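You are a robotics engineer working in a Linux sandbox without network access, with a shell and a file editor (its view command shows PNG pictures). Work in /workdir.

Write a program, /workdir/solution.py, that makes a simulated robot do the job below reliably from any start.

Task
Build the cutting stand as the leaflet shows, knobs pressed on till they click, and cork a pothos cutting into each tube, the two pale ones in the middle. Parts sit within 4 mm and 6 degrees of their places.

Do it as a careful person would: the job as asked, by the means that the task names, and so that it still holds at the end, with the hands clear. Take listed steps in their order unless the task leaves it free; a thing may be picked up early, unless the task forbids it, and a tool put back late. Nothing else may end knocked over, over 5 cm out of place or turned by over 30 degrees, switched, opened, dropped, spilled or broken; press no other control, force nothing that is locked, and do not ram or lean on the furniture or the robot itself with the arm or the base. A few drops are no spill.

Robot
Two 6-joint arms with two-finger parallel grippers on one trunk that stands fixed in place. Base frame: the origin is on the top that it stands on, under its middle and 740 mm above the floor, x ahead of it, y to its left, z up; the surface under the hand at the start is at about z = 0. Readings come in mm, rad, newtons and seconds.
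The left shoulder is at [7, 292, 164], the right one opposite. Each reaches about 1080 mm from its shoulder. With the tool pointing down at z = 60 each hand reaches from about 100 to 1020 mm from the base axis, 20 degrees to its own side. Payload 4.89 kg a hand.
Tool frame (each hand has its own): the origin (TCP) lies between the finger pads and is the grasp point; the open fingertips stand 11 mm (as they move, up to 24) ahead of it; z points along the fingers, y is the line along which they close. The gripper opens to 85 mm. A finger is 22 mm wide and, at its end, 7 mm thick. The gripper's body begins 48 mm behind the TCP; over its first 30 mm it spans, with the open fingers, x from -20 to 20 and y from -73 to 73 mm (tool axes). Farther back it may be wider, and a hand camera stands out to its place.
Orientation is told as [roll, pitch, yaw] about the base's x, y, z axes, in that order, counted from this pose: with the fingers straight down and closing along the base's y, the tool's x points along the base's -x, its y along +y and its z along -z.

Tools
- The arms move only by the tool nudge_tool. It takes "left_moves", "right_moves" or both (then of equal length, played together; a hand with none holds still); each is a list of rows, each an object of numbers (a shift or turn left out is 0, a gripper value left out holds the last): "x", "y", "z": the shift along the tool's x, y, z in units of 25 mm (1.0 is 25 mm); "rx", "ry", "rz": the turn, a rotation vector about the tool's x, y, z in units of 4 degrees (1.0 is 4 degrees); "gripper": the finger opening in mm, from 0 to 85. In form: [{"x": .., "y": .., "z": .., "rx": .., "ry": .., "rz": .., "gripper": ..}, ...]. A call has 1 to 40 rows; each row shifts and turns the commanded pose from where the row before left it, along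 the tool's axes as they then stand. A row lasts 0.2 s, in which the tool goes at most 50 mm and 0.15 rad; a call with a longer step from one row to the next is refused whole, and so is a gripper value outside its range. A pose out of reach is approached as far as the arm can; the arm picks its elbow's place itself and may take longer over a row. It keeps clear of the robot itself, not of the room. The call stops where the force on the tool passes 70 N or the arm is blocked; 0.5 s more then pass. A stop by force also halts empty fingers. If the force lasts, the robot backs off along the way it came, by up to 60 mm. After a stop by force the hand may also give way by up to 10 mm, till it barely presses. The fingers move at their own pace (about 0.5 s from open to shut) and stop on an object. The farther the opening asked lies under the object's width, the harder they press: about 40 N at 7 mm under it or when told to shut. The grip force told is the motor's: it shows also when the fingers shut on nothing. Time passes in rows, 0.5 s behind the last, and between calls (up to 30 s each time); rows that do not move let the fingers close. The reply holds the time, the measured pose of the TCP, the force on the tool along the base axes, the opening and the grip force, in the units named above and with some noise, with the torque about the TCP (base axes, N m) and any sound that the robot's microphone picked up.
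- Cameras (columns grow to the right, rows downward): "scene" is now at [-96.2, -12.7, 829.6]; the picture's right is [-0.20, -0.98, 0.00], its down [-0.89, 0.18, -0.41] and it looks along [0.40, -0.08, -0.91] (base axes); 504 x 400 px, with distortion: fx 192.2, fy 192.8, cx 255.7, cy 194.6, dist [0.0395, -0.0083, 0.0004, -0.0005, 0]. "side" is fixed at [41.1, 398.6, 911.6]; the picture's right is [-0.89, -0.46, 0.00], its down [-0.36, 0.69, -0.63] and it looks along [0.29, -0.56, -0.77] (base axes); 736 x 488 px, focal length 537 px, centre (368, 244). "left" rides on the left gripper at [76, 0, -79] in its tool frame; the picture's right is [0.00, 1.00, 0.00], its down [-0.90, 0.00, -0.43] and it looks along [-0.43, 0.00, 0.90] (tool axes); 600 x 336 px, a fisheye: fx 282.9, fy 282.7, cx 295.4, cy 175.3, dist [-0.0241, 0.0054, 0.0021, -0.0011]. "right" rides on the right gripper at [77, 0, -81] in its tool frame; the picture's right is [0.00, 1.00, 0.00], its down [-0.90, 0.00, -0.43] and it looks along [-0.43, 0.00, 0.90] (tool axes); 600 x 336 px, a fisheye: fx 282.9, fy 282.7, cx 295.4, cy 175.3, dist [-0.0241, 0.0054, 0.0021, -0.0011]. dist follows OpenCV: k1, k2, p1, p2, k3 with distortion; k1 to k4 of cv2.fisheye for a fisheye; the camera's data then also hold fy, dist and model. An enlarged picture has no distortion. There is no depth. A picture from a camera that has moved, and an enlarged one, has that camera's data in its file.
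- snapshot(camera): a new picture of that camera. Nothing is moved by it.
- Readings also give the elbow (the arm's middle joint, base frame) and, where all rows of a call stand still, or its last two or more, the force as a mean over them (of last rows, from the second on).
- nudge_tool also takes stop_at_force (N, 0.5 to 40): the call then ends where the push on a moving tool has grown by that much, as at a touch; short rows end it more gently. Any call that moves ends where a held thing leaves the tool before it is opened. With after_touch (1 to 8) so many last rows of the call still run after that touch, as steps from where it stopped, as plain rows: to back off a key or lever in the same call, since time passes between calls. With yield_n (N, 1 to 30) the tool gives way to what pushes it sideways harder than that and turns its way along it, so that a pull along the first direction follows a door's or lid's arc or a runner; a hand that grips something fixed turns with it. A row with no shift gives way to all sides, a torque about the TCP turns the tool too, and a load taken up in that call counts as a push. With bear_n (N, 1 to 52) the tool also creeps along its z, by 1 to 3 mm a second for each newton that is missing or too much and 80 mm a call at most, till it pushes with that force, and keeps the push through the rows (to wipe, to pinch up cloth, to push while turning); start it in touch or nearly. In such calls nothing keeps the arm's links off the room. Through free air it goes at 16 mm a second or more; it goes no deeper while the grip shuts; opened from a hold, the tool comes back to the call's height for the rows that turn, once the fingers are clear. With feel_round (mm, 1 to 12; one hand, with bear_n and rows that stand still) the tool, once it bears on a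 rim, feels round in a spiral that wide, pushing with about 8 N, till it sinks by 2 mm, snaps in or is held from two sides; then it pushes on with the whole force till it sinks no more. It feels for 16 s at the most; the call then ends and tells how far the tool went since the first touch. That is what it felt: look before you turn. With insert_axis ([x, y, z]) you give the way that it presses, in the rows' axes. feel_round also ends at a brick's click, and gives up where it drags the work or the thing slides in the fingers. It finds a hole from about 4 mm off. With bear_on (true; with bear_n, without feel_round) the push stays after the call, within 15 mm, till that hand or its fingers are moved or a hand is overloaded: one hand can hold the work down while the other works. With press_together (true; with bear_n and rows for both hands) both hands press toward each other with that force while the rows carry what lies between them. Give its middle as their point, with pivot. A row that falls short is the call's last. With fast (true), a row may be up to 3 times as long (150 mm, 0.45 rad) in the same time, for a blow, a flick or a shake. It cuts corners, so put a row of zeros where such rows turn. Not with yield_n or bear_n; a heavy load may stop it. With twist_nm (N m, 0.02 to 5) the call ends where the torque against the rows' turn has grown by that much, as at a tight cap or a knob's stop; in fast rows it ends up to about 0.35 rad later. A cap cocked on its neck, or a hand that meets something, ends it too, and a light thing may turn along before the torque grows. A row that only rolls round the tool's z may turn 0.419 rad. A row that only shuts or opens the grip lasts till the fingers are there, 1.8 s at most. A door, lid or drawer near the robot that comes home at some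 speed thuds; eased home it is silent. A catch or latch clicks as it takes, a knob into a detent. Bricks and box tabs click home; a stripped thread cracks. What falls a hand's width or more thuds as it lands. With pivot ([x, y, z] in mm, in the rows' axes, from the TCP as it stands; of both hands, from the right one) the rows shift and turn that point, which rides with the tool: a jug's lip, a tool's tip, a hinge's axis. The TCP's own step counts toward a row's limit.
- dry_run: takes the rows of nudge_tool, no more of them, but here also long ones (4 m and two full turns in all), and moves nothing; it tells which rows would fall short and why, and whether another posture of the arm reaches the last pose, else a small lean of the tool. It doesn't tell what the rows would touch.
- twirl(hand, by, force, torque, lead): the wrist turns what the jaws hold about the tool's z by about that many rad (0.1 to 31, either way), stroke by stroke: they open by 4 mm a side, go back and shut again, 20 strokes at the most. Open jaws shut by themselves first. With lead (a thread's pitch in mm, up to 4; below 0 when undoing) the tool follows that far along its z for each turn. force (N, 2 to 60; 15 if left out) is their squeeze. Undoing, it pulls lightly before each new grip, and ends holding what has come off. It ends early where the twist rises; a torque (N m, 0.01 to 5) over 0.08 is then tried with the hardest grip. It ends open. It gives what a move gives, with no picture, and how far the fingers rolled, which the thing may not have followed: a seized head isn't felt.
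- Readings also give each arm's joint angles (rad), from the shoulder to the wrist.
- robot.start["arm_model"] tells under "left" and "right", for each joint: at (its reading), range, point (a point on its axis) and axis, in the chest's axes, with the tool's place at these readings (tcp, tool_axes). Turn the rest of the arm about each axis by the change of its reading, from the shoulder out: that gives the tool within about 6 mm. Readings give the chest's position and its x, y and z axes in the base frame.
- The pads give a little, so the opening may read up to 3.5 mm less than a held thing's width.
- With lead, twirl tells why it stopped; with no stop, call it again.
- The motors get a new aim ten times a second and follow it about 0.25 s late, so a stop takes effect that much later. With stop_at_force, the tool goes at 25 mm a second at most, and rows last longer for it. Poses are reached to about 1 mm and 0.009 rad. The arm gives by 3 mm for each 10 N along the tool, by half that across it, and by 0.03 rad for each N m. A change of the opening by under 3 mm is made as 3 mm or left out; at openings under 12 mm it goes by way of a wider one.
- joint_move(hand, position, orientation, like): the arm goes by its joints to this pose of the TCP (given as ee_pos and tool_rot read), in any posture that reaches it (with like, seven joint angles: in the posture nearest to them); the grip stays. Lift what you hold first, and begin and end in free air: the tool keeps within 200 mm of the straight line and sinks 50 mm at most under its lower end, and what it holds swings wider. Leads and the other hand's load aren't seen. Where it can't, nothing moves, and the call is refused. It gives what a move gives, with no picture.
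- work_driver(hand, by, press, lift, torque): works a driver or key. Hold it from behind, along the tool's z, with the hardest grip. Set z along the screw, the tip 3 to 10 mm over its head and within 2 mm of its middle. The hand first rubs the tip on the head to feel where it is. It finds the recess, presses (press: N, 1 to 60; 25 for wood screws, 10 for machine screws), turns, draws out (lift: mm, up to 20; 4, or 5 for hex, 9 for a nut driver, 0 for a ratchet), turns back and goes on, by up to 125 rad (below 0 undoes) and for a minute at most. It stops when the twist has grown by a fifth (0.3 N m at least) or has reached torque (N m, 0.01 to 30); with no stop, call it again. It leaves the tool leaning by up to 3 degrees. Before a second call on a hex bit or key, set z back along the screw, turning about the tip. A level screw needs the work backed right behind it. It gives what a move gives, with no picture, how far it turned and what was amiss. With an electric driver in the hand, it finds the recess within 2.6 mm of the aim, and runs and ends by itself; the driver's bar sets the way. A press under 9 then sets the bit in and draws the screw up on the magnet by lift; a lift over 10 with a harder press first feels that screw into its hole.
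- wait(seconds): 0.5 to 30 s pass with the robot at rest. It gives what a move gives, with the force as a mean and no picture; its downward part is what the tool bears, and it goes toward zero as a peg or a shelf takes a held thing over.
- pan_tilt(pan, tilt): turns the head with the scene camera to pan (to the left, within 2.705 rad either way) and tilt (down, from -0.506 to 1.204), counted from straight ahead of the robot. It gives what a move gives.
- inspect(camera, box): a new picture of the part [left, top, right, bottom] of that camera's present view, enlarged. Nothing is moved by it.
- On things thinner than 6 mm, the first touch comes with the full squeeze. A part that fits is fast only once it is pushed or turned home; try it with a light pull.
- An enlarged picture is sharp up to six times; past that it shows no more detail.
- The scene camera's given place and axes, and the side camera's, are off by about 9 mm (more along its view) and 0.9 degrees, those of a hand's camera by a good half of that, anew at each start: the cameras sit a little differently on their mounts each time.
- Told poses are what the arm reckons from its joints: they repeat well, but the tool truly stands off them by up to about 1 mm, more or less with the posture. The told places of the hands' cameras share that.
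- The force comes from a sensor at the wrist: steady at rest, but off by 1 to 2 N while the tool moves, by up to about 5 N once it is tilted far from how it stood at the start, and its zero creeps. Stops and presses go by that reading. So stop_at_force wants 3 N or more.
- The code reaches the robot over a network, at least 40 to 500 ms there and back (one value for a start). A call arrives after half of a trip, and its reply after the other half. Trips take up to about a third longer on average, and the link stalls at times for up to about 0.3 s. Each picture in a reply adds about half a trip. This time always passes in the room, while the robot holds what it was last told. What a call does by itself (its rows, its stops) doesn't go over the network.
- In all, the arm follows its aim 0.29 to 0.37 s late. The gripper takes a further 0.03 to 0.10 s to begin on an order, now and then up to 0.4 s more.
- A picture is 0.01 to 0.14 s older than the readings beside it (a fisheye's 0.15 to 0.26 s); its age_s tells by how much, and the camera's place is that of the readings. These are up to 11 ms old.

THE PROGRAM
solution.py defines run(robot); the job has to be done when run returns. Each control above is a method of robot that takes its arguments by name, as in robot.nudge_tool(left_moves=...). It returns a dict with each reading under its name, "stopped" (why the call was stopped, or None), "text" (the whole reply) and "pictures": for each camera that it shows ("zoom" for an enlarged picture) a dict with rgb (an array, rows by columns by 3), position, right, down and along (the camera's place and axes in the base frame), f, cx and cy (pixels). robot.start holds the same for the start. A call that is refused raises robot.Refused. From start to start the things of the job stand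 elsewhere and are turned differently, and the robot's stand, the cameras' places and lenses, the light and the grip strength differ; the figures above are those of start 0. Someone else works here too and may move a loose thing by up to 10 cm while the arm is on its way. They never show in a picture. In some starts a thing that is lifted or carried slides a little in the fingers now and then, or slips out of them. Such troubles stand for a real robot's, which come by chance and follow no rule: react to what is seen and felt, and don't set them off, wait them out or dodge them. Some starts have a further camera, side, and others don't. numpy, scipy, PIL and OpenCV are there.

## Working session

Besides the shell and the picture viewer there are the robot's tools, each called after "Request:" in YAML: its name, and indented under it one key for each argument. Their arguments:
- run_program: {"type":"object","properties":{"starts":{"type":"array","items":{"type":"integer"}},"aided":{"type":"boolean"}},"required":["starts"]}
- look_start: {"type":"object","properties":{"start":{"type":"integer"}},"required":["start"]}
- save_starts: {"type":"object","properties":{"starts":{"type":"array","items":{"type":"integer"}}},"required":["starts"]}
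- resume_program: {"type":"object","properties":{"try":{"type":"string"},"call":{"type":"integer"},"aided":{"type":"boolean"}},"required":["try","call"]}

Start 0 reads:
time_s: 0.0
left_ee_pos: [462.0, 109.4, 399.6]
left_tool_rot: [0.0, 0.0, 0.0]
left_wrist_force: [0.0, 0.0, 0.0]
left_torque: [0.0, 0.0, 0.0]
left_grip_width: 85.2
left_finger_force: 0.1
left_joint angles: [0.391, 0.003, 0.0, 1.433, 1.435, 1.571, 0.391]
left_elbow: [58.9, 413.0, 589.1]
right_ee_pos: [499.2, -256.3, 404.4]
right_tool_rot: [0.0, 0.0, 0.0]
right_wrist_force: [0.0, 0.0, 0.0]
right_torque: [0.0, 0.0, 0.0]
right_grip_width: 85.2
right_finger_force: 0.1
right_joint angles: [0.066, -0.091, 0.0, 1.51, 1.419, 1.571, 0.066]
right_elbow: [20.9, -415.8, 586.9]
chest position: [-0.0, 0.1, 164.0]
chest axes: [[1.0, 0.0, 0.0], [0.0, 1.0, 0.0], [0.0, 0.0, 1.0]]
head pan, tilt: [-0.197, 1.147]
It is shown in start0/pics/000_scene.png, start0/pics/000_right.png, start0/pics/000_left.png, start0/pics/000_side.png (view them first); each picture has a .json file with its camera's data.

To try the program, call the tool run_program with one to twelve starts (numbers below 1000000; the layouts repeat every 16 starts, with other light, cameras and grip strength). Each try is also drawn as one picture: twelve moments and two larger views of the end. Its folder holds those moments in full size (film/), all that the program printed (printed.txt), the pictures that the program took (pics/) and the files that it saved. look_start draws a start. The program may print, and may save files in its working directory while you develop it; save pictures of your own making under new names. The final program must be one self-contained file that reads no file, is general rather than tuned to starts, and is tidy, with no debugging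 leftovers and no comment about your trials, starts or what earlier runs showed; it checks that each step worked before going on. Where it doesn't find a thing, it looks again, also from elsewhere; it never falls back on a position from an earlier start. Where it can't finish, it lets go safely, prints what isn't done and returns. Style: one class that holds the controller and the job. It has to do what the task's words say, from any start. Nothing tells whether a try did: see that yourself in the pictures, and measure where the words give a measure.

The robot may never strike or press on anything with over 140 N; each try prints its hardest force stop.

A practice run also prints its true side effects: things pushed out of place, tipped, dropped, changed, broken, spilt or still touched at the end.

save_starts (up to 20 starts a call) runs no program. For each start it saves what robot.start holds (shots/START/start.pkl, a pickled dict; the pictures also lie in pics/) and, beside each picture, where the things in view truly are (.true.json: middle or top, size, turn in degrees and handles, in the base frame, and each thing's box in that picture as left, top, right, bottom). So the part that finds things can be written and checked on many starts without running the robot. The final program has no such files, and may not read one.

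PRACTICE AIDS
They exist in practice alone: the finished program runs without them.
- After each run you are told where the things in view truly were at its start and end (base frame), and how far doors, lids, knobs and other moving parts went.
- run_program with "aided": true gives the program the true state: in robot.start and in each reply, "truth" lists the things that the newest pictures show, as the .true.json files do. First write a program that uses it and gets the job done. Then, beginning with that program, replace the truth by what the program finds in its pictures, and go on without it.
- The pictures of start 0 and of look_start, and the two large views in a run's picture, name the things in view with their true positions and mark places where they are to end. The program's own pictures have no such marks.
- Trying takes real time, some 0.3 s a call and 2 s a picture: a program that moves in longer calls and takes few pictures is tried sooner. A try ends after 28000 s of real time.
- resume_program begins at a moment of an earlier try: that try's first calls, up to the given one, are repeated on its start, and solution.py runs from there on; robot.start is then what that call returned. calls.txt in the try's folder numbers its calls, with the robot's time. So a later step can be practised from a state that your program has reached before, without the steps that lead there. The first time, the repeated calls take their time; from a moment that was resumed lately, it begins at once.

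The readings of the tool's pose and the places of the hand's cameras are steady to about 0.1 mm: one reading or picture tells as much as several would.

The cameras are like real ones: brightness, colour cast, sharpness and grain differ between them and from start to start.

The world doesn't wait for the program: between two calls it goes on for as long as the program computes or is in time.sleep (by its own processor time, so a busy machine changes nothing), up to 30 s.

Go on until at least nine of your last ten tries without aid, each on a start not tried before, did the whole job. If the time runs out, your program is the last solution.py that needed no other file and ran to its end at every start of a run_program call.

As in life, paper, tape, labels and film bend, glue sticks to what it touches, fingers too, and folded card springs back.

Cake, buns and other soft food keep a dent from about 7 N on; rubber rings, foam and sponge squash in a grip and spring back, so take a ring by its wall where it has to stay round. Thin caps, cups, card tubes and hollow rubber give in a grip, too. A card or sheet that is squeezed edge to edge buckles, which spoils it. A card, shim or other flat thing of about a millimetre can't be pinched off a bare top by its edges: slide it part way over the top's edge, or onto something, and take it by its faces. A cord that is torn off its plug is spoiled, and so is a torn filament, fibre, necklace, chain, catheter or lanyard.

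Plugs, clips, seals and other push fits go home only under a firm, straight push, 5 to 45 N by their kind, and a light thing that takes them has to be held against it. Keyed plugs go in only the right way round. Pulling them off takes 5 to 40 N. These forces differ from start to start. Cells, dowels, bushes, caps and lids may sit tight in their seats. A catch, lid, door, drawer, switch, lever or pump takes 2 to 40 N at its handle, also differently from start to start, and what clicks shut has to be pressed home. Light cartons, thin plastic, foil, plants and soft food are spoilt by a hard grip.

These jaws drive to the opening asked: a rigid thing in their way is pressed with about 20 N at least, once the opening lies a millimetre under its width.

```bash
cd /workdir; ls -laR . | head -50; cat start0/pics/*.json; nproc; free -g; python3 -V; pip list 2>/dev/null
```

```text
.:
total 16
drwxr-xr-x  4 agent agent 4096 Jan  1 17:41 .
drwxr-xr-x 22 root  root  4096 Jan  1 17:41 ..
drwxr-xr-x  2 agent agent 4096 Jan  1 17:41 pics
drwxr-xr-x  3 agent agent 4096 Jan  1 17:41 start0

./pics:
total 8
drwxr-xr-x 2 agent agent 4096 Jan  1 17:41 .
drwxr-xr-x 4 agent agent 4096 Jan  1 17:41 ..

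./start0:
total 12
drwxr-xr-x 3 agent agent 4096 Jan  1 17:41 .
drwxr-xr-x 4 agent agent 4096 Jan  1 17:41 ..
drwxr-xr-x 2 agent agent 4096 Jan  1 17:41 pics

./start0/pics:
total 1404
drwxr-xr-x 2 agent agent   4096 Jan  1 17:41 .
drwxr-xr-x 3 agent agent   4096 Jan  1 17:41 ..
-rw-r--r-- 1 agent agent    271 Jan  1  1970 000_left.json
-rw-r--r-- 1 agent agent 294380 Jan  1  1970 000_left.png
-rw-r--r-- 1 agent agent    270 Jan  1  1970 000_right.json
-rw-r--r-- 1 agent agent 305487 Jan  1  1970 000_right.png
-rw-r--r-- 1 agent agent    275 Jan  1  1970 000_scene.json
-rw-r--r-- 1 agent agent 283394 Jan  1  1970 000_scene.png
-rw-r--r-- 1 agent agent    195 Jan  1  1970 000_side.json
-rw-r--r-- 1 agent agent 523891 Jan  1  1970 000_side.png
{"position": [386.8, 109.1, 478.9], "right": [0.0016, 1.0, -0.0023], "down": [0.9032, -0.0004, 0.4291], "along": [0.4291, -0.0027, -0.9032], "f": 282.9, "cx": 295.4, "cy": 175.3, "fy": 282.7, "dist": [-0.0241, 0.0054, 0.0021, -0.0011], "model": "fisheye", "age_s": 0.218}{"position": [422.5, -257.0, 485.8], "right": [0.001, 1.0, -0.0024], "down": [0.9031, 0.0002, 0.4293], "along": [0.4293, -0.0027, -0.9031], "f": 282.9, "cx": 295.4, "cy": 175.3, "fy": 282.7, "dist": [-0.0241, 0.0054, 0.0021, -0.0011], "model": "fisheye", "age_s": 0.241}{"position": [-96.2, -12.7, 829.6], "right": [-0.1962, -0.9806, 0.0], "down": [-0.8938, 0.1788, -0.4113], "along": [0.4033, -0.0807, -0.9115], "f": 192.2, "cx": 255.7, "cy": 194.6, "fy": 192.8, "dist": [0.0395, -0.0083, 0.0004, -0.0005, 0], "model": "radial", "age_s": 0.034}{"position": [41.1, 398.6, 911.6], "right": [-0.8855, -0.4645, 0.0], "down": [-0.3594, 0.6851, -0.6337], "along": [0.2944, -0.5611, -0.7736], "f": 537.0, "cx": 368.0, "cy": 244.0, "age_s": 0.111}2
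               total        used        free      shared  buff/cache   available
Mem:               3           0           3           0           0           3
Swap:              0           0           0
Python 3.13.15
```

View /workdir/start0/pics/000_scene.png

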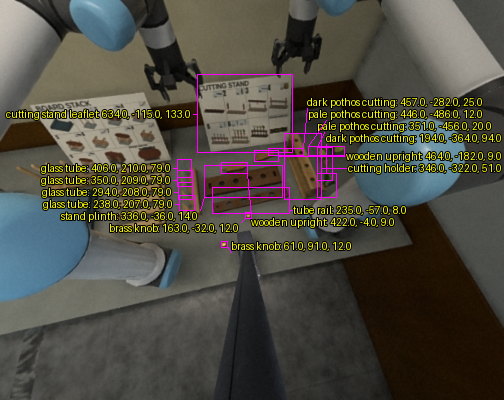

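View /workdir/start0/pics/000_right.png

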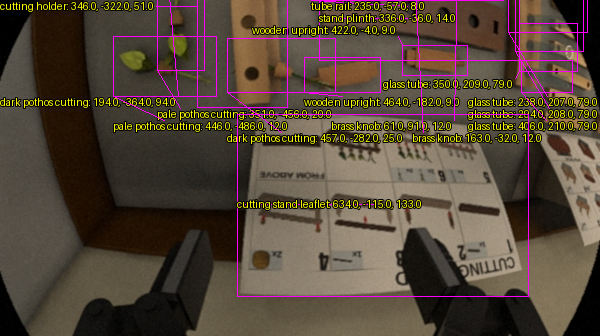

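View /workdir/start0/pics/000_left.png

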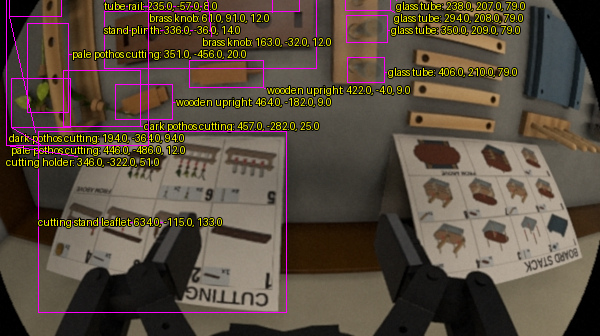

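View /workdir/start0/pics/000_side.png

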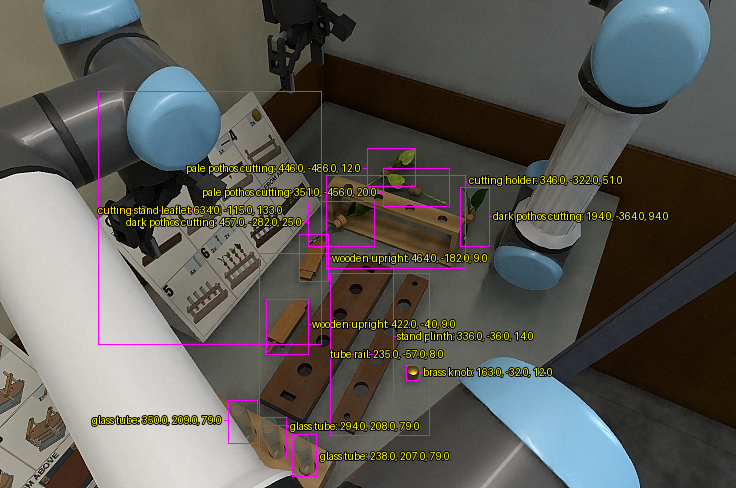

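Request:
save_starts:
  starts: [0,1,2,3,4,5,6,7,8,9,10,11,12,13,14,15]

```text
shots/0: start.pkl, pics/000_scene.true.json, pics/000_right.true.json, pics/000_left.true.json, pics/000_side.true.json
shots/1: start.pkl, pics/000_scene.true.json, pics/000_right.true.json, pics/000_left.true.json, pics/000_side.true.json
shots/2: start.pkl, pics/000_scene.true.json, pics/000_right.true.json, pics/000_left.true.json, pics/000_side.true.json
shots/3: start.pkl, pics/000_scene.true.json, pics/000_right.true.json, pics/000_left.true.json, pics/000_side.true.json
shots/4: start.pkl, pics/000_scene.true.json, pics/000_right.true.json, pics/000_left.true.json, pics/000_side.true.json
shots/5: start.pkl, pics/000_scene.true.json, pics/000_right.true.json, pics/000_left.true.json, pics/000_side.true.json
shots/6: start.pkl, pics/000_scene.true.json, pics/000_right.true.json, pics/000_left.true.json, pics/000_side.true.json
shots/7: start.pkl, pics/000_scene.true.json, pics/000_right.true.json, pics/000_left.true.json, pics/000_side.true.json
shots/8: start.pkl, pics/000_scene.true.json, pics/000_right.true.json, pics/000_left.true.json, pics/000_side.true.json
shots/9: start.pkl, pics/000_scene.true.json, pics/000_right.true.json, pics/000_left.true.json, pics/000_side.true.json
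shots/10: start.pkl, pics/000_scene.true.json, pics/000_right.true.json, pics/000_left.true.json, pics/000_side.true.json
shots/11: start.pkl, pics/000_scene.true.json, pics/000_right.true.json, pics/000_left.true.json, pics/000_side.true.json
shots/12: start.pkl, pics/000_scene.true.json, pics/000_right.true.json, pics/000_left.true.json, pics/000_side.true.json
shots/13: start.pkl, pics/000_scene.true.json, pics/000_right.true.json, pics/000_left.true.json, pics/000_side.true.json
shots/14: start.pkl, pics/000_scene.true.json, pics/000_right.true.json, pics/000_left.true.json, pics/000_side.true.json
shots/15: start.pkl, pics/000_scene.true.json, pics/000_right.true.json, pics/000_left.true.json, pics/000_side.true.json
```

```bash
cd /workdir; ls shots/0 shots/0/pics; cat shots/0/pics/000_scene.true.json; echo; python3 -c "
import pickle
d=pickle.load(open('shots/0/start.pkl','rb'))
def show(x,ind=0):
    for k,v in x.items():
        if isinstance(v,dict):
            print(' '*ind+k+':'); show(v,ind+2)
        elif hasattr(v,'shape'): print(' '*ind+k,v.shape)
        else: print(' '*ind+k,repr(v)[:1500])
show(d)
"; for i in $(seq 0 15); do ls shots/$i/pics | grep png | tr '\n' ' '; echo; done
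```

```text
shots/0:
pics
start.pkl

shots/0/pics:
000_left.json
000_left.png
000_left.true.json
000_right.json
000_right.png
000_right.true.json
000_scene.json
000_scene.png
000_scene.true.json
000_side.json
000_side.png
000_side.true.json
{"time_s": 0.0, "things": [{"name": "stand plinth", "centre": [336.0, -36.0, 14.0], "size": [360.0, 90.0, 28.0], "yaw": -89.0, "tilt": 0, "foot_top_z": [0.0, 28.0], "box": [204, 165, 282, 197]}, {"name": "wooden upright", "centre": [422.0, -4.0, 9.0], "size": [18.0, 36.0, 127.0], "yaw": 91.0, "tilt": 90, "foot_top_z": [0.0, 18.0], "box": [221, 162, 247, 173]}, {"name": "wooden upright", "centre": [464.0, -182.0, 9.0], "size": [18.0, 36.0, 127.0], "yaw": -126.0, "tilt": 90, "foot_top_z": [0.0, 18.0], "box": [254, 150, 278, 161]}, {"name": "tube rail", "centre": [235.0, -57.0, 8.0], "size": [350.0, 46.0, 15.0], "yaw": -88.0, "tilt": 0, "foot_top_z": [0.0, 15.0], "box": [212, 187, 289, 213]}, {"name": "glass tube", "centre": [238.0, 207.0, 79.0], "size": [25.0, 25.0, 145.0], "yaw": 91.0, "tilt": 0, "foot_top_z": [6.0, 151.0], "box": [179, 195, 194, 210]}, {"name": "glass tube", "centre": [294.0, 208.0, 79.0], "size": [25.0, 25.0, 145.0], "yaw": 91.0, "tilt": 0, "foot_top_z": [6.0, 151.0], "box": [178, 182, 192, 199]}, {"name": "glass tube", "centre": [350.0, 209.0, 79.0], "size": [25.0, 25.0, 145.0], "yaw": 91.0, "tilt": 0, "foot_top_z": [6.0, 151.0], "box": [177, 170, 192, 186]}, {"name": "glass tube", "centre": [406.0, 210.0, 79.0], "size": [25.0, 25.0, 145.0], "yaw": 91.0, "tilt": 0, "foot_top_z": [6.0, 151.0], "box": [177, 159, 191, 177]}, {"name": "dark pothos cutting", "centre": [194.0, -364.0, 94.0], "size": [61.0, 39.0, 189.0], "yaw": -144.0, "tilt": 1, "foot_top_z": [-1.0, 190.0], "box": [317, 173, 336, 197]}, {"name": "pale pothos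 cutting", "centre": [351.0, -456.0, 20.0], "size": [50.0, 53.0, 179.0], "yaw": 104.0, "tilt": 81, "foot_top_z": [-29.0, 69.0], "box": [317, 147, 332, 180]}, {"name": "pale pothos cutting", "centre": [446.0, -486.0, 12.0], "size": [50.0, 53.0, 179.0], "yaw": -24.0, "tilt": 83, "foot_top_z": [-30.0, 54.0], "box": [308, 146, 344, 155]}, {"name": "dark pothos cutting", "centre": [457.0, -282.0, 25.0], "size": [61.0, 39.0, 189.0], "yaw": -18.0, "tilt": 87, "foot_top_z": [-1.0, 52.0], "box": [268, 148, 303, 155]}, {"name": "brass knob", "centre": [61.0, 91.0, 12.0], "size": [24.0, 24.0, 23.0], "yaw": -89.0, "tilt": 0, "foot_top_z": [0.0, 23.0], "box": [221, 241, 227, 247]}, {"name": "brass knob", "centre": [163.0, -32.0, 12.0], "size": [24.0, 24.0, 23.0], "yaw": 65.0, "tilt": 0, "foot_top_z": [0.0, 23.0], "box": [245, 212, 251, 218]}, {"name": "cutting stand leaflet", "centre": [634.0, -115.0, 133.0], "size": [420.0, 193.0, 265.0], "yaw": -92.0, "tilt": 0, "foot_top_z": [0.0, 265.0], "box": [197, 74, 292, 152]}, {"name": "cutting holder", "centre": [346.0, -322.0, 51.0], "size": [70.0, 300.0, 102.0], "yaw": -88.0, "tilt": 0, "foot_top_z": [0.0, 102.0], "box": [284, 133, 321, 199]}]}
stopped None
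text 'time_s: 0.0\nleft_ee_pos: [462.0, 109.4, 399.6]\nleft_tool_rot: [0.0, 0.0, 0.0]\nleft_wrist_force: [0.0, 0.0, 0.0]\nleft_torque: [0.0, 0.0, 0.0]\nleft_grip_width: 85.2\nleft_finger_force: 0.1\nleft_joint angles: [0.391, 0.003, 0.0, 1.433, 1.435, 1.571, 0.391]\nleft_elbow: [58.9, 413.0, 589.1]\nright_ee_pos: [499.2, -256.3, 404.4]\nright_tool_rot: [0.0, 0.0, 0.0]\nright_wrist_force: [0.0, 0.0, 0.0]\nright_torque: [0.0, 0.0, 0.0]\nright_grip_width: 85.2\nright_finger_force: 0.1\nright_joint angles: [0.066, -0.091, 0.0, 1.51, 1.419, 1.571, 0.066]\nright_elbow: [20.9, -415.8, 586.9]\nchest position: [-0.0, 0.1, 164.0]\nchest axes: [[1.0, 0.0, 0.0], [0.0, 1.0, 0.0], [0.0, 0.0, 1.0]]\nhead pan, tilt: [-0.197, 1.147]'
time_s 0.0
left_ee_pos [462.0, 109.4, 399.6]
left_tool_rot [0.0, 0.0, 0.0]
left_wrist_force [0.0, 0.0, 0.0]
left_torque [0.0, 0.0, 0.0]
left_grip_width 85.2
left_finger_force 0.1
left_joint angles [0.391, 0.003, 0.0, 1.433, 1.435, 1.571, 0.391]
left_elbow [58.9, 413.0, 589.1]
right_ee_pos [499.2, -256.3, 404.4]
right_tool_rot [0.0, 0.0, 0.0]
right_wrist_force [0.0, 0.0, 0.0]
right_torque [0.0, 0.0, 0.0]
right_grip_width 85.2
right_finger_force 0.1
right_joint angles [0.066, -0.091, 0.0, 1.51, 1.419, 1.571, 0.066]
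right_elbow [20.9, -415.8, 586.9]
chest position [-0.0, 0.1, 164.0]
chest axes [[1.0, 0.0, 0.0], [0.0, 1.0, 0.0], [0.0, 0.0, 1.0]]
head pan, tilt [-0.197, 1.147]
pictures:
  scene:
    position (3,)
    right (3,)
    down (3,)
    along (3,)
    f 192.2
    cx 255.7
    cy 194.6
    fy 192.8
    dist (5,)
    model 'radial'
    age_s 0.034
    rgb (400, 504, 3)
  right:
    position (3,)
    right (3,)
    down (3,)
    along (3,)
    f 282.9
    cx 295.4
    cy 175.3
    fy 282.7
    dist (4,)
    model 'fisheye'
    age_s 0.241
    rgb (336, 600, 3)
  left:
    position (3,)
    right (3,)
    down (3,)
    along (3,)
    f 282.9
    cx 295.4
    cy 175.3
    fy 282.7
    dist (4,)
    model 'fisheye'
    age_s 0.218
    rgb (336, 600, 3)
  side:
    position (3,)
    right (3,)
    down (3,)
    along (3,)
    f 537.0
    cx 368.0
    cy 244.0
    age_s 0.111
    rgb (488, 736, 3)
arm_model:
  left:
    at [0.39078, 0.00349, 0.0, 1.43204, 1.43553, 1.57062, 0.3906]
    range [[-2.96706, 2.96706], [-1.65806, 1.95477], [0.0, 0.0], [0.03491, 2.86234], [-1.15192, 4.76475], [-2.96706, 2.96706], [-3.05433, 3.05433]]
    point [[60.0, 420.0, 0.0], [7.4, 292.4, 0.0], [7.4, 292.4, 0.0], [58.7, 413.0, 425.0], [417.8, 265.0, 477.9], [369.5, 147.6, 477.9], [461.9, 109.5, 377.9]]
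    axis [[0.0, 0.0, -1.0], [0.3809, 0.9246, 0.0], [0.0, 0.0, 0.0], [0.3809, 0.9246, 0.0], [-0.3809, -0.9246, 0.0], [0.9246, -0.3809, -0.0001], [0.0001, 0.0001, 1.0]]
    slides [False, False, False, False, False, False, False]
    tcp [461.9, 109.5, 235.8]
    tool_axes [[-1.0, 0.0002, 0.0001], [0.0002, 1.0, -0.0001], [-0.0001, -0.0001, -1.0]]
  right:
    at [0.06702, -0.09076, 0.0, 1.51006, 1.41965, 1.5708, 0.06685]
    range [[-2.96706, 2.96706], [-1.65806, 1.95477], [0.0, 0.0], [0.03491, 2.86234], [-1.15192, 4.76475], [-2.96706, 2.96706], [-3.05433, 3.05433]]
    point [[60.0, -420.0, 0.0], [50.8, -282.3, 0.0], [50.8, -282.3, 0.0], [21.1, -415.6, 423.3], [407.8, -389.7, 482.4], [399.3, -262.9, 482.4], [499.1, -256.3, 382.5]]
    axis [[0.0, 0.0, 1.0], [-0.0669, 0.9978, 0.0], [0.0, 0.0, 0.0], [-0.0669, 0.9978, 0.0], [0.0669, -0.9978, 0.0], [-0.9978, -0.0669, -0.0003], [0.0003, 0.0, -1.0]]
    slides [False, False, False, False, False, False, False]
    tcp [499.1, -256.3, 240.4]
    tool_axes [[-1.0, -0.0001, -0.0003], [-0.0001, 1.0, 0.0], [0.0003, 0.0, -1.0]]
000_left.png 000_right.png 000_scene.png 000_side.png 
000_left.png 000_right.png 000_scene.png 000_side.png 
000_left.png 000_right.png 000_scene.png 000_side.png 
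000_left.png 000_right.png 000_scene.png 000_side.png 
000_left.png 000_right.png 000_scene.png 000_side.png 
000_left.png 000_right.png 000_scene.png 000_side.png 
000_left.png 000_right.png 000_scene.png 000_side.png 
000_left.png 000_right.png 000_scene.png 000_side.png 
000_left.png 000_right.png 000_scene.png 000_side.png 
000_left.png 000_right.png 000_scene.png 000_side.png 
000_left.png 000_right.png 000_scene.png 000_side.png 
000_left.png 000_right.png 000_scene.png 000_side.png 
000_left.png 000_right.png 000_scene.png 000_side.png 
000_left.png 000_right.png 000_scene.png 000_side.png 
000_left.png 000_right.png 000_scene.png 000_side.png 
000_left.png 000_right.png 000_scene.png 000_side.png 
```

```bash
cd /workdir; python3 -c "
import json,pickle,numpy as np
for s in range(16):
    T={}
    for c in ['scene','left','right','side']:
        for t in json.load(open(f'shots/{s}/pics/000_{c}.true.json'))['things']:
            T[(t['name'],tuple(t['centre']))]=t
    d=pickle.load(open(f'shots/{s}/start.pkl','rb'))
    print('== start',s,d['left_ee_pos'],d['right_ee_pos'],d['left_tool_rot'],d['right_tool_rot'],d['chest position'],d['head pan, tilt'],np.round(d['pictures']['side']['position']))
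    for k,t in T.items():
        if t['name']=='glass tube': print('   tube',t['centre'][:2],end='')
    print()
    for k,t in T.items():
        if t['name']!='glass tube': print('  ',t['name'],[int(x) for x in t['centre']],[int(x) for x in t['size']],int(t['yaw']),t['tilt'])
" | head -130
```

```text
== start 0 [462.0, 109.4, 399.6] [499.2, -256.3, 404.4] [0.0, 0.0, 0.0] [0.0, 0.0, 0.0] [-0.0, 0.1, 164.0] [-0.197, 1.147] [ 41. 399. 912.]
   tube [238.0, 207.0]   tube [294.0, 208.0]   tube [350.0, 209.0]   tube [406.0, 210.0]
   stand plinth [336, -36, 14] [360, 90, 28] -89 0
   wooden upright [422, -4, 9] [18, 36, 127] 91 90
   wooden upright [464, -182, 9] [18, 36, 127] -126 90
   tube rail [235, -57, 8] [350, 46, 15] -88 0
   dark pothos cutting [194, -364, 94] [61, 39, 189] -144 1
   pale pothos cutting [351, -456, 20] [50, 53, 179] 104 81
   pale pothos cutting [446, -486, 12] [50, 53, 179] -24 83
   dark pothos cutting [457, -282, 25] [61, 39, 189] -18 87
   brass knob [61, 91, 12] [24, 24, 23] -89 0
   brass knob [163, -32, 12] [24, 24, 23] 65 0
   cutting stand leaflet [634, -115, 133] [420, 193, 265] -92 0
   cutting holder [346, -322, 51] [70, 300, 102] -88 0
== start 1 [605.8, 161.9, 300.1] [622.8, -389.1, 362.7] [0.0, -0.001, 0.0] [0.0, 0.0, 0.0] [0.0, -0.1, 164.2] [-0.269, 1.082] [  61.  122. 1031.]
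   tube [209.0, 183.0]   tube [265.0, 183.0]   tube [321.0, 184.0]   tube [377.0, 184.0]
   stand plinth [360, -61, 14] [360, 90, 28] -88 0
   wooden upright [457, 76, 9] [18, 36, 127] 94 90
   wooden upright [458, -173, 9] [18, 36, 127] -101 90
   tube rail [229, -70, 8] [350, 46, 15] -89 0
   dark pothos cutting [303, -261, 15] [61, 39, 189] 82 82
   pale pothos cutting [224, -372, 19] [50, 53, 179] 24 85
   pale pothos cutting [456, -321, 101] [50, 53, 179] -172 0
   dark pothos cutting [568, -301, 14] [61, 39, 189] -131 83
   brass knob [101, 106, 12] [24, 24, 23] 169 0
   brass knob [156, 42, 12] [24, 24, 23] 129 0
   cutting stand leaflet [630, -38, 133] [420, 193, 265] -90 0
   spacer batten [496, 430, 10] [26, 208, 20] -180 0
== start 2 [574.0, 398.2, 353.2] [587.3, -228.0, 340.8] [0.0, 0.0, 0.0] [0.0, 0.0, 0.0] [-0.0, -0.0, 164.0] [-0.072, 1.089] [-1051.  1189.  1586.]
   tube [361.0, 229.0]   tube [417.0, 226.0]   tube [473.0, 224.0]   tube [529.0, 221.0]
   stand plinth [362, -53, 14] [360, 90, 28] -87 0
   wooden upright [458, 42, 9] [18, 36, 127] 97 90
   wooden upright [484, -117, 9] [18, 36, 127] -83 90
   tube rail [206, -24, 8] [350, 46, 15] -93 0
   dark pothos cutting [196, -24, 30] [61, 39, 189] -139 101
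   pale pothos cutting [149, -172, 19] [50, 53, 179] 46 85
   pale pothos cutting [547, -376, 11] [50, 53, 179] 169 84
   dark pothos cutting [505, -414, 26] [61, 39, 189] 103 75
   brass knob [254, 196, 12] [24, 24, 23] 152 0
   brass knob [109, 197, 12] [24, 24, 23] 109 0
   board stack leaflet [628, 510, 133] [420, 193, 265] -90 0
   cutting stand leaflet [629, -53, 133] [420, 193, 265] -88 0
== start 3 [448.1, 413.9, 400.6] [653.3, -281.9, 271.7] [0.0, -0.001, 0.0] [0.0, -0.001, 0.0] [-0.0, 0.0, 163.9] [-0.03, 1.164] [253. 770. 708.]
   tube [302.0, 292.0]   tube [356.0, 309.0]   tube [409.0, 325.0]   tube [463.0, 342.0]
   stand plinth [351, 20, 14] [360, 90, 28] -80 0
   wooden upright [495, 94, 9] [18, 36, 127] 93 90
   wooden upright [479, -93, 9] [18, 36, 127] -93 90
   tube rail [231, 27, 8] [350, 46, 15] -89 0
   dark pothos cutting [113, -241, 14] [61, 39, 189] -83 83
   pale pothos cutting [313, -220, 101] [50, 53, 179] -175 0
   pale pothos cutting [418, -340, 12] [50, 53, 179] 124 84
   dark pothos cutting [118, -124, 14] [61, 39, 189] 104 83
   brass knob [179, 344, 12] [24, 24, 23] -160 0
   brass knob [131, 160, 12] [24, 24, 23] 31 0
   cutting holder [354, -220, 51] [70, 300, 102] -90 0
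   cutting stand leaflet [634, 60, 133] [420, 193, 265] -90 0
== start 4 [511.5, 364.8, 397.7] [653.4, -282.2, 271.6] [0.0, 0.0, 0.0] [0.0, 0.0, 0.0] [-0.0, 0.1, 164.0] [0.059, 1.127] [  76. 1006. 1555.]
   tube [266.0, 348.0]   tube [322.0, 347.0]   tube [378.0, 345.0]   tube [434.0, 343.0]
   stand plinth [346, 52, 14] [360, 90, 28] -94 0
   wooden upright [457, 191, 9] [18, 36, 127] 96 90
   wooden upright [471, -41, 9] [18, 36, 127] -92 90
   tube rail [229, 9, 8] [350, 46, 15] -89 0
   dark pothos cutting [153, -123, 14] [61, 39, 189] -133 84
   pale pothos cutting [114, 23, 33] [50, 53, 179] 48 105
   pale pothos cutting [626, -215, 12] [50, 53, 179] -6 84
   dark pothos cutting [357, -277, 21] [61, 39, 189] -151 82
   brass knob [91, 25, 12] [24, 24, 23] 49 0
   brass knob [88, 195, 12] [24, 24, 23] 147 0
   cutting holder [353, -242, 51] [70, 300, 102] -90 0
   tube holder [350, 346, 21] [70, 230, 42] -92 0
== start 5 [619.6, 394.0, 337.5] [513.1, -281.5, 337.0] [0.0, -0.002, 0.0] [0.0, 0.0, 0.0] [0.1, -0.2, 164.0] [-0.098, 1.21] [  65.  998. 1071.]
   tube [339.0, 330.0]   tube [395.0, 333.0]   tube [451.0, 335.0]   tube [507.0, 338.0]
   stand plinth [359, 38, 14] [360, 90, 28] -92 0
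   wooden upright [457, 126, 9] [18, 36, 127] 78 90
   wooden upright [468, -29, 9] [18, 36, 127] -83 90
   tube rail [252, 51, 8] [350, 46, 15] -86 0
   dark pothos cutting [11, -146, 14] [61, 39, 189] -74 84
   pale pothos cutting [247, -229, 101] [50, 53, 179] 168 0
   pale pothos cutting [430, -387, 12] [50, 53, 179] -166 84
   dark pothos cutting [170, 20, 14] [61, 39, 189] 29 84
   brass knob [191, 260, 12] [24, 24, 23] -50 0
   brass knob [36, 123, 12] [24, 24, 23] 33 0
   board stack leaflet [628, 610, 133] [420, 193, 265] -90 0
   cutting holder [287, -237, 51] [70, 300, 102] -101 0
== start 6 [597.1, 313.8, 372.1] [527.6, -191.3, 370.9] [0.0, 0.0, 0.0] [0.002, -0.002, -0.002] [0.2, -0.1, 164.0] [-0.12, 1.108] [  -9. -142. 1082.]
   tube [312.0, 195.0]   tube [368.0, 194.0]   tube [424.0, 193.0]   tube [480.0, 191.0]
   stand plinth [368, -77, 14] [360, 90, 28] -90 0
   wooden upright [490, 39, 9] [18, 36, 127] 91 90
   wooden upright [473, -107, 9] [18, 36, 127] -88 90
   tube rail [221, -21, 8] [350, 46, 15] -83 0
   dark pothos cutting [153, -11, 19] [61, 39, 189] -115 89
   pale pothos cutting [358, -154, 36] [50, 53, 179] -78 83
   pale pothos cutting [483, -331, 101] [50, 53, 179] -158 0
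   dark pothos cutting [192, -271, 14] [61, 39, 189] 125 84
   brass knob [224, 226, 12] [24, 24, 23] -137 0
   brass knob [107, -109, 12] [24, 24, 23] -120 0
   cutting stand leaflet [628, -60, 133] [420, 193, 265] -90 0
   board stack leaflet [628, 510, 133] [420, 193, 265] -90 0
== start 7 [430.1, 440.7, 305.3] [653.7, -282.0, 305.5] [0.0, 0.0, 0.0] [0.0, 0.0, 0.0] [-0.1, -0.0, 164.0] [0.058, 1.138] [ 611.  932. 1084.]
   tube [304.0, 277.0]   tube [360.0, 280.0]   tube [416.0, 283.0]   tube [472.0, 286.0]
   stand plinth [335, 19, 14] [360, 90, 28] -87 0
   wooden upright [467, 133, 9] [18, 36, 127] 87 90
   wooden upright [467, -56, 9] [18, 36, 127] -96 90
   tube rail [168, 72, 8] [350, 46, 15] 102 0
   dark pothos cutting [123, 87, 19] [61, 39, 189] -114 89
   pale pothos cutting [201, -110, 28] [50, 53, 179] -103 92
   pale pothos cutting [404, -233, 101] [50, 53, 179] -156 0
   dark pothos cutting [448, -341, 14] [61, 39, 189] 128 84
   brass knob [186, 358, 12] [24, 24, 23] 96 0
   brass knob [240, 355, 12] [24, 24, 23] -135 0
   spacer batten [439, 530, 10] [26, 208, 20] -180 0
   spacer batten [382, 530, 10] [26, 208, 20] 180 0
== start 8 [524.3, 200.2, 353.4] [545.1, -297.5, 314.0] [0.0, 0.0, 0.0] [0.0, 0.0, 0.002] [-0.1, -0.0, 164.0] [0.0, 1.112] [ 130.  974. 1529.]
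   tube [228.0, 232.0]   tube [282.0, 218.0]   tube [336.0, 204.0]   tube [391.0, 190.0]
   stand plinth [379, -82, 14] [360, 90, 28] -90 0
   wooden upright [481, 23, 9] [18, 36, 127] 99 90
   wooden upright [473, -133, 9] [18, 36, 127] -37 90
   tube rail [216, -67, 8] [350, 46, 15] -89 0
   dark pothos cutting [214, -256, 14] [61, 39, 189] -105 84
   pale pothos cutting [183, -204, 16] [50, 53, 179] -71 89
   pale pothos cutting [527, -217, 19] [50, 53, 179] -8 82
   dark pothos cutting [218, -166, 23] [61, 39, 189] -100 94
   brass knob [277, 5, 12] [24, 24, 23] -34 0
   brass knob [152, 294, 12] [24, 24, 23] 142 0
   cutting holder [340, -317, 51] [70, 300, 102] -90 0
   cutting stand leaflet [629, -32, 133] [420, 193, 265] -89 0
== start 9 [536.4, 165.6, 321.6] [513.1, -281.7, 321.9] [0.0, 0.0, 0.0] [0.0, 0.0, 0.0] [-0.2, -0.1, 163.9] [-0.117, 1.075] [ 224.  853. 1021.]
   tube [244.0, 247.0]   tube [300.0, 239.0]   tube [355.0, 232.0]   tube [411.0, 225.0]
   stand plinth [327, -16, 14] [360, 90, 28] -93 0
   wooden upright [441, 92, 9] [18, 36, 127] 87 90
```

```bash
cd /workdir; mkdir -p v; python3 -c "
import cv2,numpy as np
ims=[cv2.imread(f'shots/{s}/pics/000_side.png') for s in range(16)]
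print([i.shape for i in ims])
ims=[cv2.resize(i,(736,488)) for i in ims]
for k in range(4):
    cv2.imwrite(f'v/side{k}.png',np.vstack([np.hstack(ims[4*k:4*k+2]),np.hstack(ims[4*k+2:4*k+4])]))
"
```

```text
[(488, 736, 3), (488, 736, 3), (488, 736, 3), (488, 736, 3), (488, 736, 3), (488, 736, 3), (488, 736, 3), (488, 736, 3), (488, 736, 3), (488, 736, 3), (488, 736, 3), (488, 736, 3), (488, 736, 3), (488, 736, 3), (488, 736, 3), (488, 736, 3)]
```

View /workdir/v/side0.png

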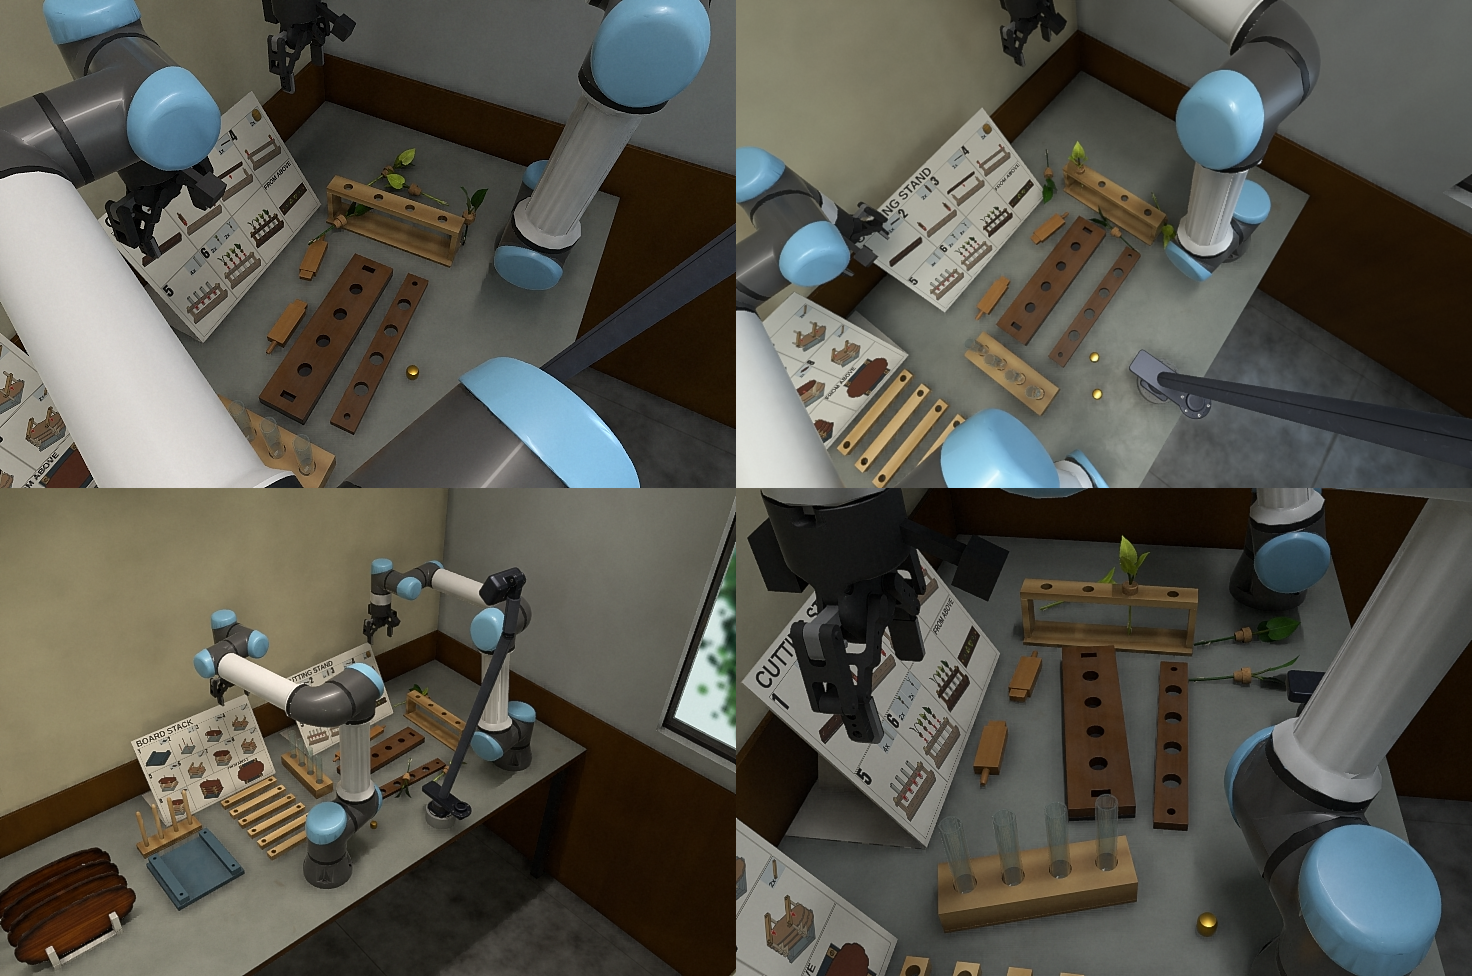

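```bash
cd /workdir; python3 -c "
import json,pickle,numpy as np
for s in range(9,16):
    T={}
    for c in ['scene','left','right','side']:
        for t in json.load(open(f'shots/{s}/pics/000_{c}.true.json'))['things']:
            T[(t['name'],tuple(t['centre']))]=t
    d=pickle.load(open(f'shots/{s}/start.pkl','rb'))
    print('== start',s,d['left_ee_pos'],d['right_ee_pos'],d['head pan, tilt'])
    for k,t in T.items():
        if t['name']=='glass tube': print('   tube',t['centre'][:2],end='')
    print()
    for k,t in T.items():
        if t['name']!='glass tube': print('  ',t['name'],[int(x) for x in t['centre']],int(t['yaw']),t['tilt'],end=';')
    print()
"
```

```text
== start 9 [536.4, 165.6, 321.6] [513.1, -281.7, 321.9] [-0.117, 1.075]
   tube [244.0, 247.0]   tube [300.0, 239.0]   tube [355.0, 232.0]   tube [411.0, 225.0]
   stand plinth [327, -16, 14] -93 0;   wooden upright [441, 92, 9] 87 90;   wooden upright [430, -99, 9] -90 90;   tube rail [180, -23, 8] -81 0;   dark pothos cutting [296, -382, 14] -85 83;   pale pothos cutting [275, -257, 101] 179 0;   pale pothos cutting [395, -347, 12] -103 84;   dark pothos cutting [387, -408, 14] 61 84;   brass knob [95, -108, 12] -138 0;   brass knob [97, 224, 12] -49 0;   cutting stand leaflet [583, 6, 133] -91 0;   cutting holder [316, -257, 51] -90 0;
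== start 10 [530.5, 183.2, 385.6] [529.3, -186.3, 366.3] [-0.168, 1.08]
   tube [232.0, 187.0]   tube [287.0, 194.0]   tube [343.0, 202.0]   tube [398.0, 209.0]
   stand plinth [354, -77, 14] -99 0;   wooden upright [469, 33, 9] 90 90;   wooden upright [469, -153, 9] -90 90;   tube rail [229, -70, 8] -89 0;   dark pothos cutting [167, -154, 19] -46 88;   pale pothos cutting [145, -140, 20] 38 93;   pale pothos cutting [453, -483, 12] 167 84;   dark pothos cutting [601, -250, 16] 140 82;   brass knob [84, 203, 12] -26 0;   brass knob [113, -50, 12] 47 0;   cutting stand leaflet [620, -32, 133] -94 0;   cutting holder [354, -320, 51] -90 0;
== start 11 [566.7, 558.2, 272.5] [384.4, 52.5, 310.0] [0.072, 1.068]
   tube [325.0, 354.0]   tube [381.0, 357.0]   tube [437.0, 359.0]   tube [493.0, 362.0]
   stand plinth [372, 94, 14] -90 0;   wooden upright [489, 212, 9] 89 90;   wooden upright [486, -27, 9] -95 90;   tube rail [238, 76, 8] -90 0;   dark pothos cutting [242, -53, 45] -64 117;   pale pothos cutting [229, -35, 27] -126 98;   pale pothos cutting [592, -177, 19] -86 85;   dark pothos cutting [250, 112, 29] -42 96;   brass knob [131, 280, 12] 90 0;   brass knob [123, 160, 12] 93 0;   board stack leaflet [628, 660, 133] -90 0;   spacer batten [496, 580, 10] -180 0;
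== start 12 [639.1, 368.3, 327.1] [616.5, -262.3, 329.0] [-0.253, 1.026]
   tube [330.0, 212.0]   tube [386.0, 212.0]   tube [442.0, 212.0]   tube [498.0, 211.0]
   stand plinth [345, -43, 14] -95 0;   wooden upright [468, 42, 9] 96 90;   wooden upright [469, -172, 9] -64 90;   tube rail [234, -68, 8] -90 0;   dark pothos cutting [424, -253, 62] -161 134;   pale pothos cutting [75, -183, 19] -28 85;   pale pothos cutting [541, -330, 19] -152 83;   dark pothos cutting [345, -394, 69] -97 43;   brass knob [64, 207, 12] 18 0;   brass knob [158, 91, 12] -15 0;   board stack leaflet [628, 510, 133] -90 0;   cutting stand leaflet [639, -53, 133] -90 0;
== start 13 [523.0, 205.0, 404.4] [528.7, -185.6, 322.6] [-0.182, 1.098]
   tube [291.0, 235.0]   tube [346.0, 226.0]   tube [402.0, 218.0]   tube [457.0, 210.0]
   stand plinth [372, -70, 14] -92 0;   wooden upright [475, 84, 9] 100 90;   wooden upright [477, -167, 9] -84 90;   tube rail [155, -49, 8] -93 0;   dark pothos cutting [278, -260, 14] 1 83;   pale pothos cutting [299, -220, 12] -157 84;   pale pothos cutting [533, -478, 12] 140 84;   dark pothos cutting [297, -124, 28] -140 74;   brass knob [110, 194, 12] -125 0;   brass knob [193, 187, 12] -117 0;   cutting stand leaflet [627, -45, 133] -89 0;   cutting holder [459, -346, 51] -97 0;
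== start 14 [401.6, 534.1, 338.3] [387.3, 15.5, 346.7] [0.07, 1.138]
   tube [252.0, 343.0]   tube [306.0, 357.0]   tube [360.0, 372.0]   tube [414.0, 386.0]
   stand plinth [304, 103, 14] 89 0;   wooden upright [417, 169, 9] 89 90;   wooden upright [409, -47, 9] -139 90;   tube rail [136, 94, 8] -81 0;   dark pothos cutting [189, -20, 32] 122 76;   pale pothos cutting [174, -268, 11] 78 84;   pale pothos cutting [420, -157, 9] 83 83;   dark pothos cutting [271, -310, 14] -85 83;   brass knob [146, 309, 12] -103 0;   brass knob [-60, 310, 12] -149 0;   cutting stand leaflet [569, 53, 133] -85 0;   board stack leaflet [578, 660, 133] -90 0;
== start 15 [523.0, 203.4, 339.0] [532.9, -176.2, 345.0] [-0.284, 1.11]
   tube [271.0, 194.0]   tube [326.0, 196.0]   tube [382.0, 198.0]   tube [438.0, 200.0]
   stand plinth [352, -82, 14] -89 0;   wooden upright [475, 66, 9] 94 90;   wooden upright [443, -175, 9] -90 90;   tube rail [229, -70, 8] -89 0;   dark pothos cutting [267, -374, 14] -80 83;   pale pothos cutting [81, -196, 19] -53 85;   pale pothos cutting [486, -278, 19] 163 84;   dark pothos cutting [183, -191, 14] 33 83;   brass knob [202, 209, 12] -133 0;   brass knob [86, -4, 12] 174 0;   cutting stand leaflet [628, -60, 133] -90 0;   tube holder [354, 197, 21] -88 0;
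```

View /workdir/v/side1.png

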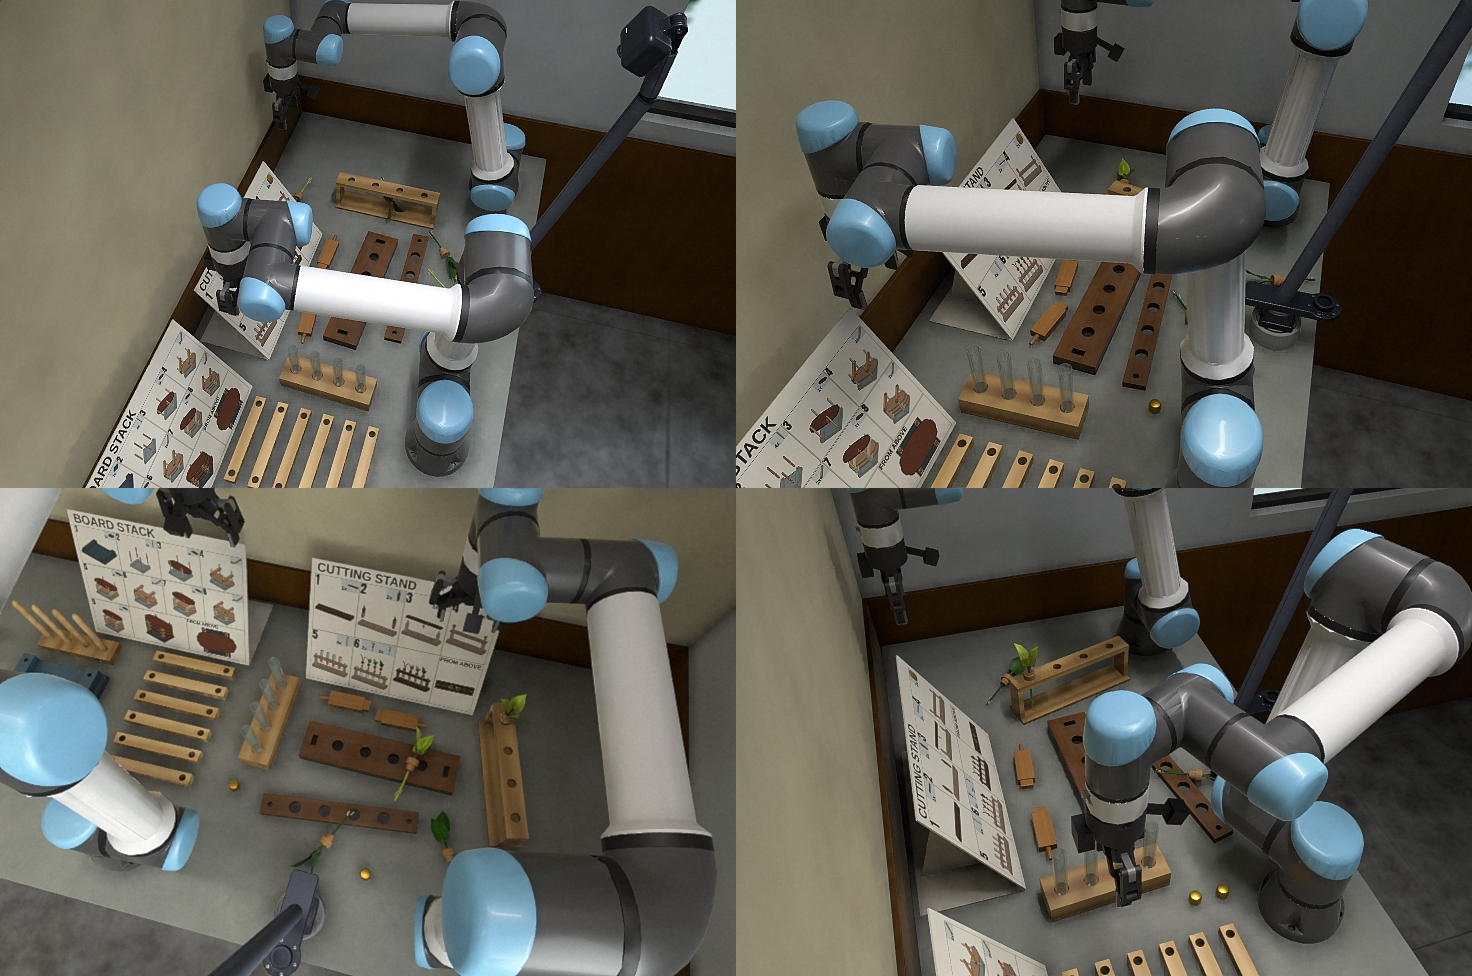

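Request:
save_starts:
  starts: [16,17,18,19,32,33]

```text
shots/16: start.pkl, pics/000_scene.true.json, pics/000_right.true.json, pics/000_left.true.json, pics/000_side.true.json
shots/17: start.pkl, pics/000_scene.true.json, pics/000_right.true.json, pics/000_left.true.json, pics/000_side.true.json
shots/18: start.pkl, pics/000_scene.true.json, pics/000_right.true.json, pics/000_left.true.json, pics/000_side.true.json
shots/19: start.pkl, pics/000_scene.true.json, pics/000_right.true.json, pics/000_left.true.json, pics/000_side.true.json
shots/32: start.pkl, pics/000_scene.true.json, pics/000_right.true.json, pics/000_left.true.json, pics/000_side.true.json
shots/33: start.pkl, pics/000_scene.true.json, pics/000_right.true.json, pics/000_left.true.json, pics/000_side.true.json
```

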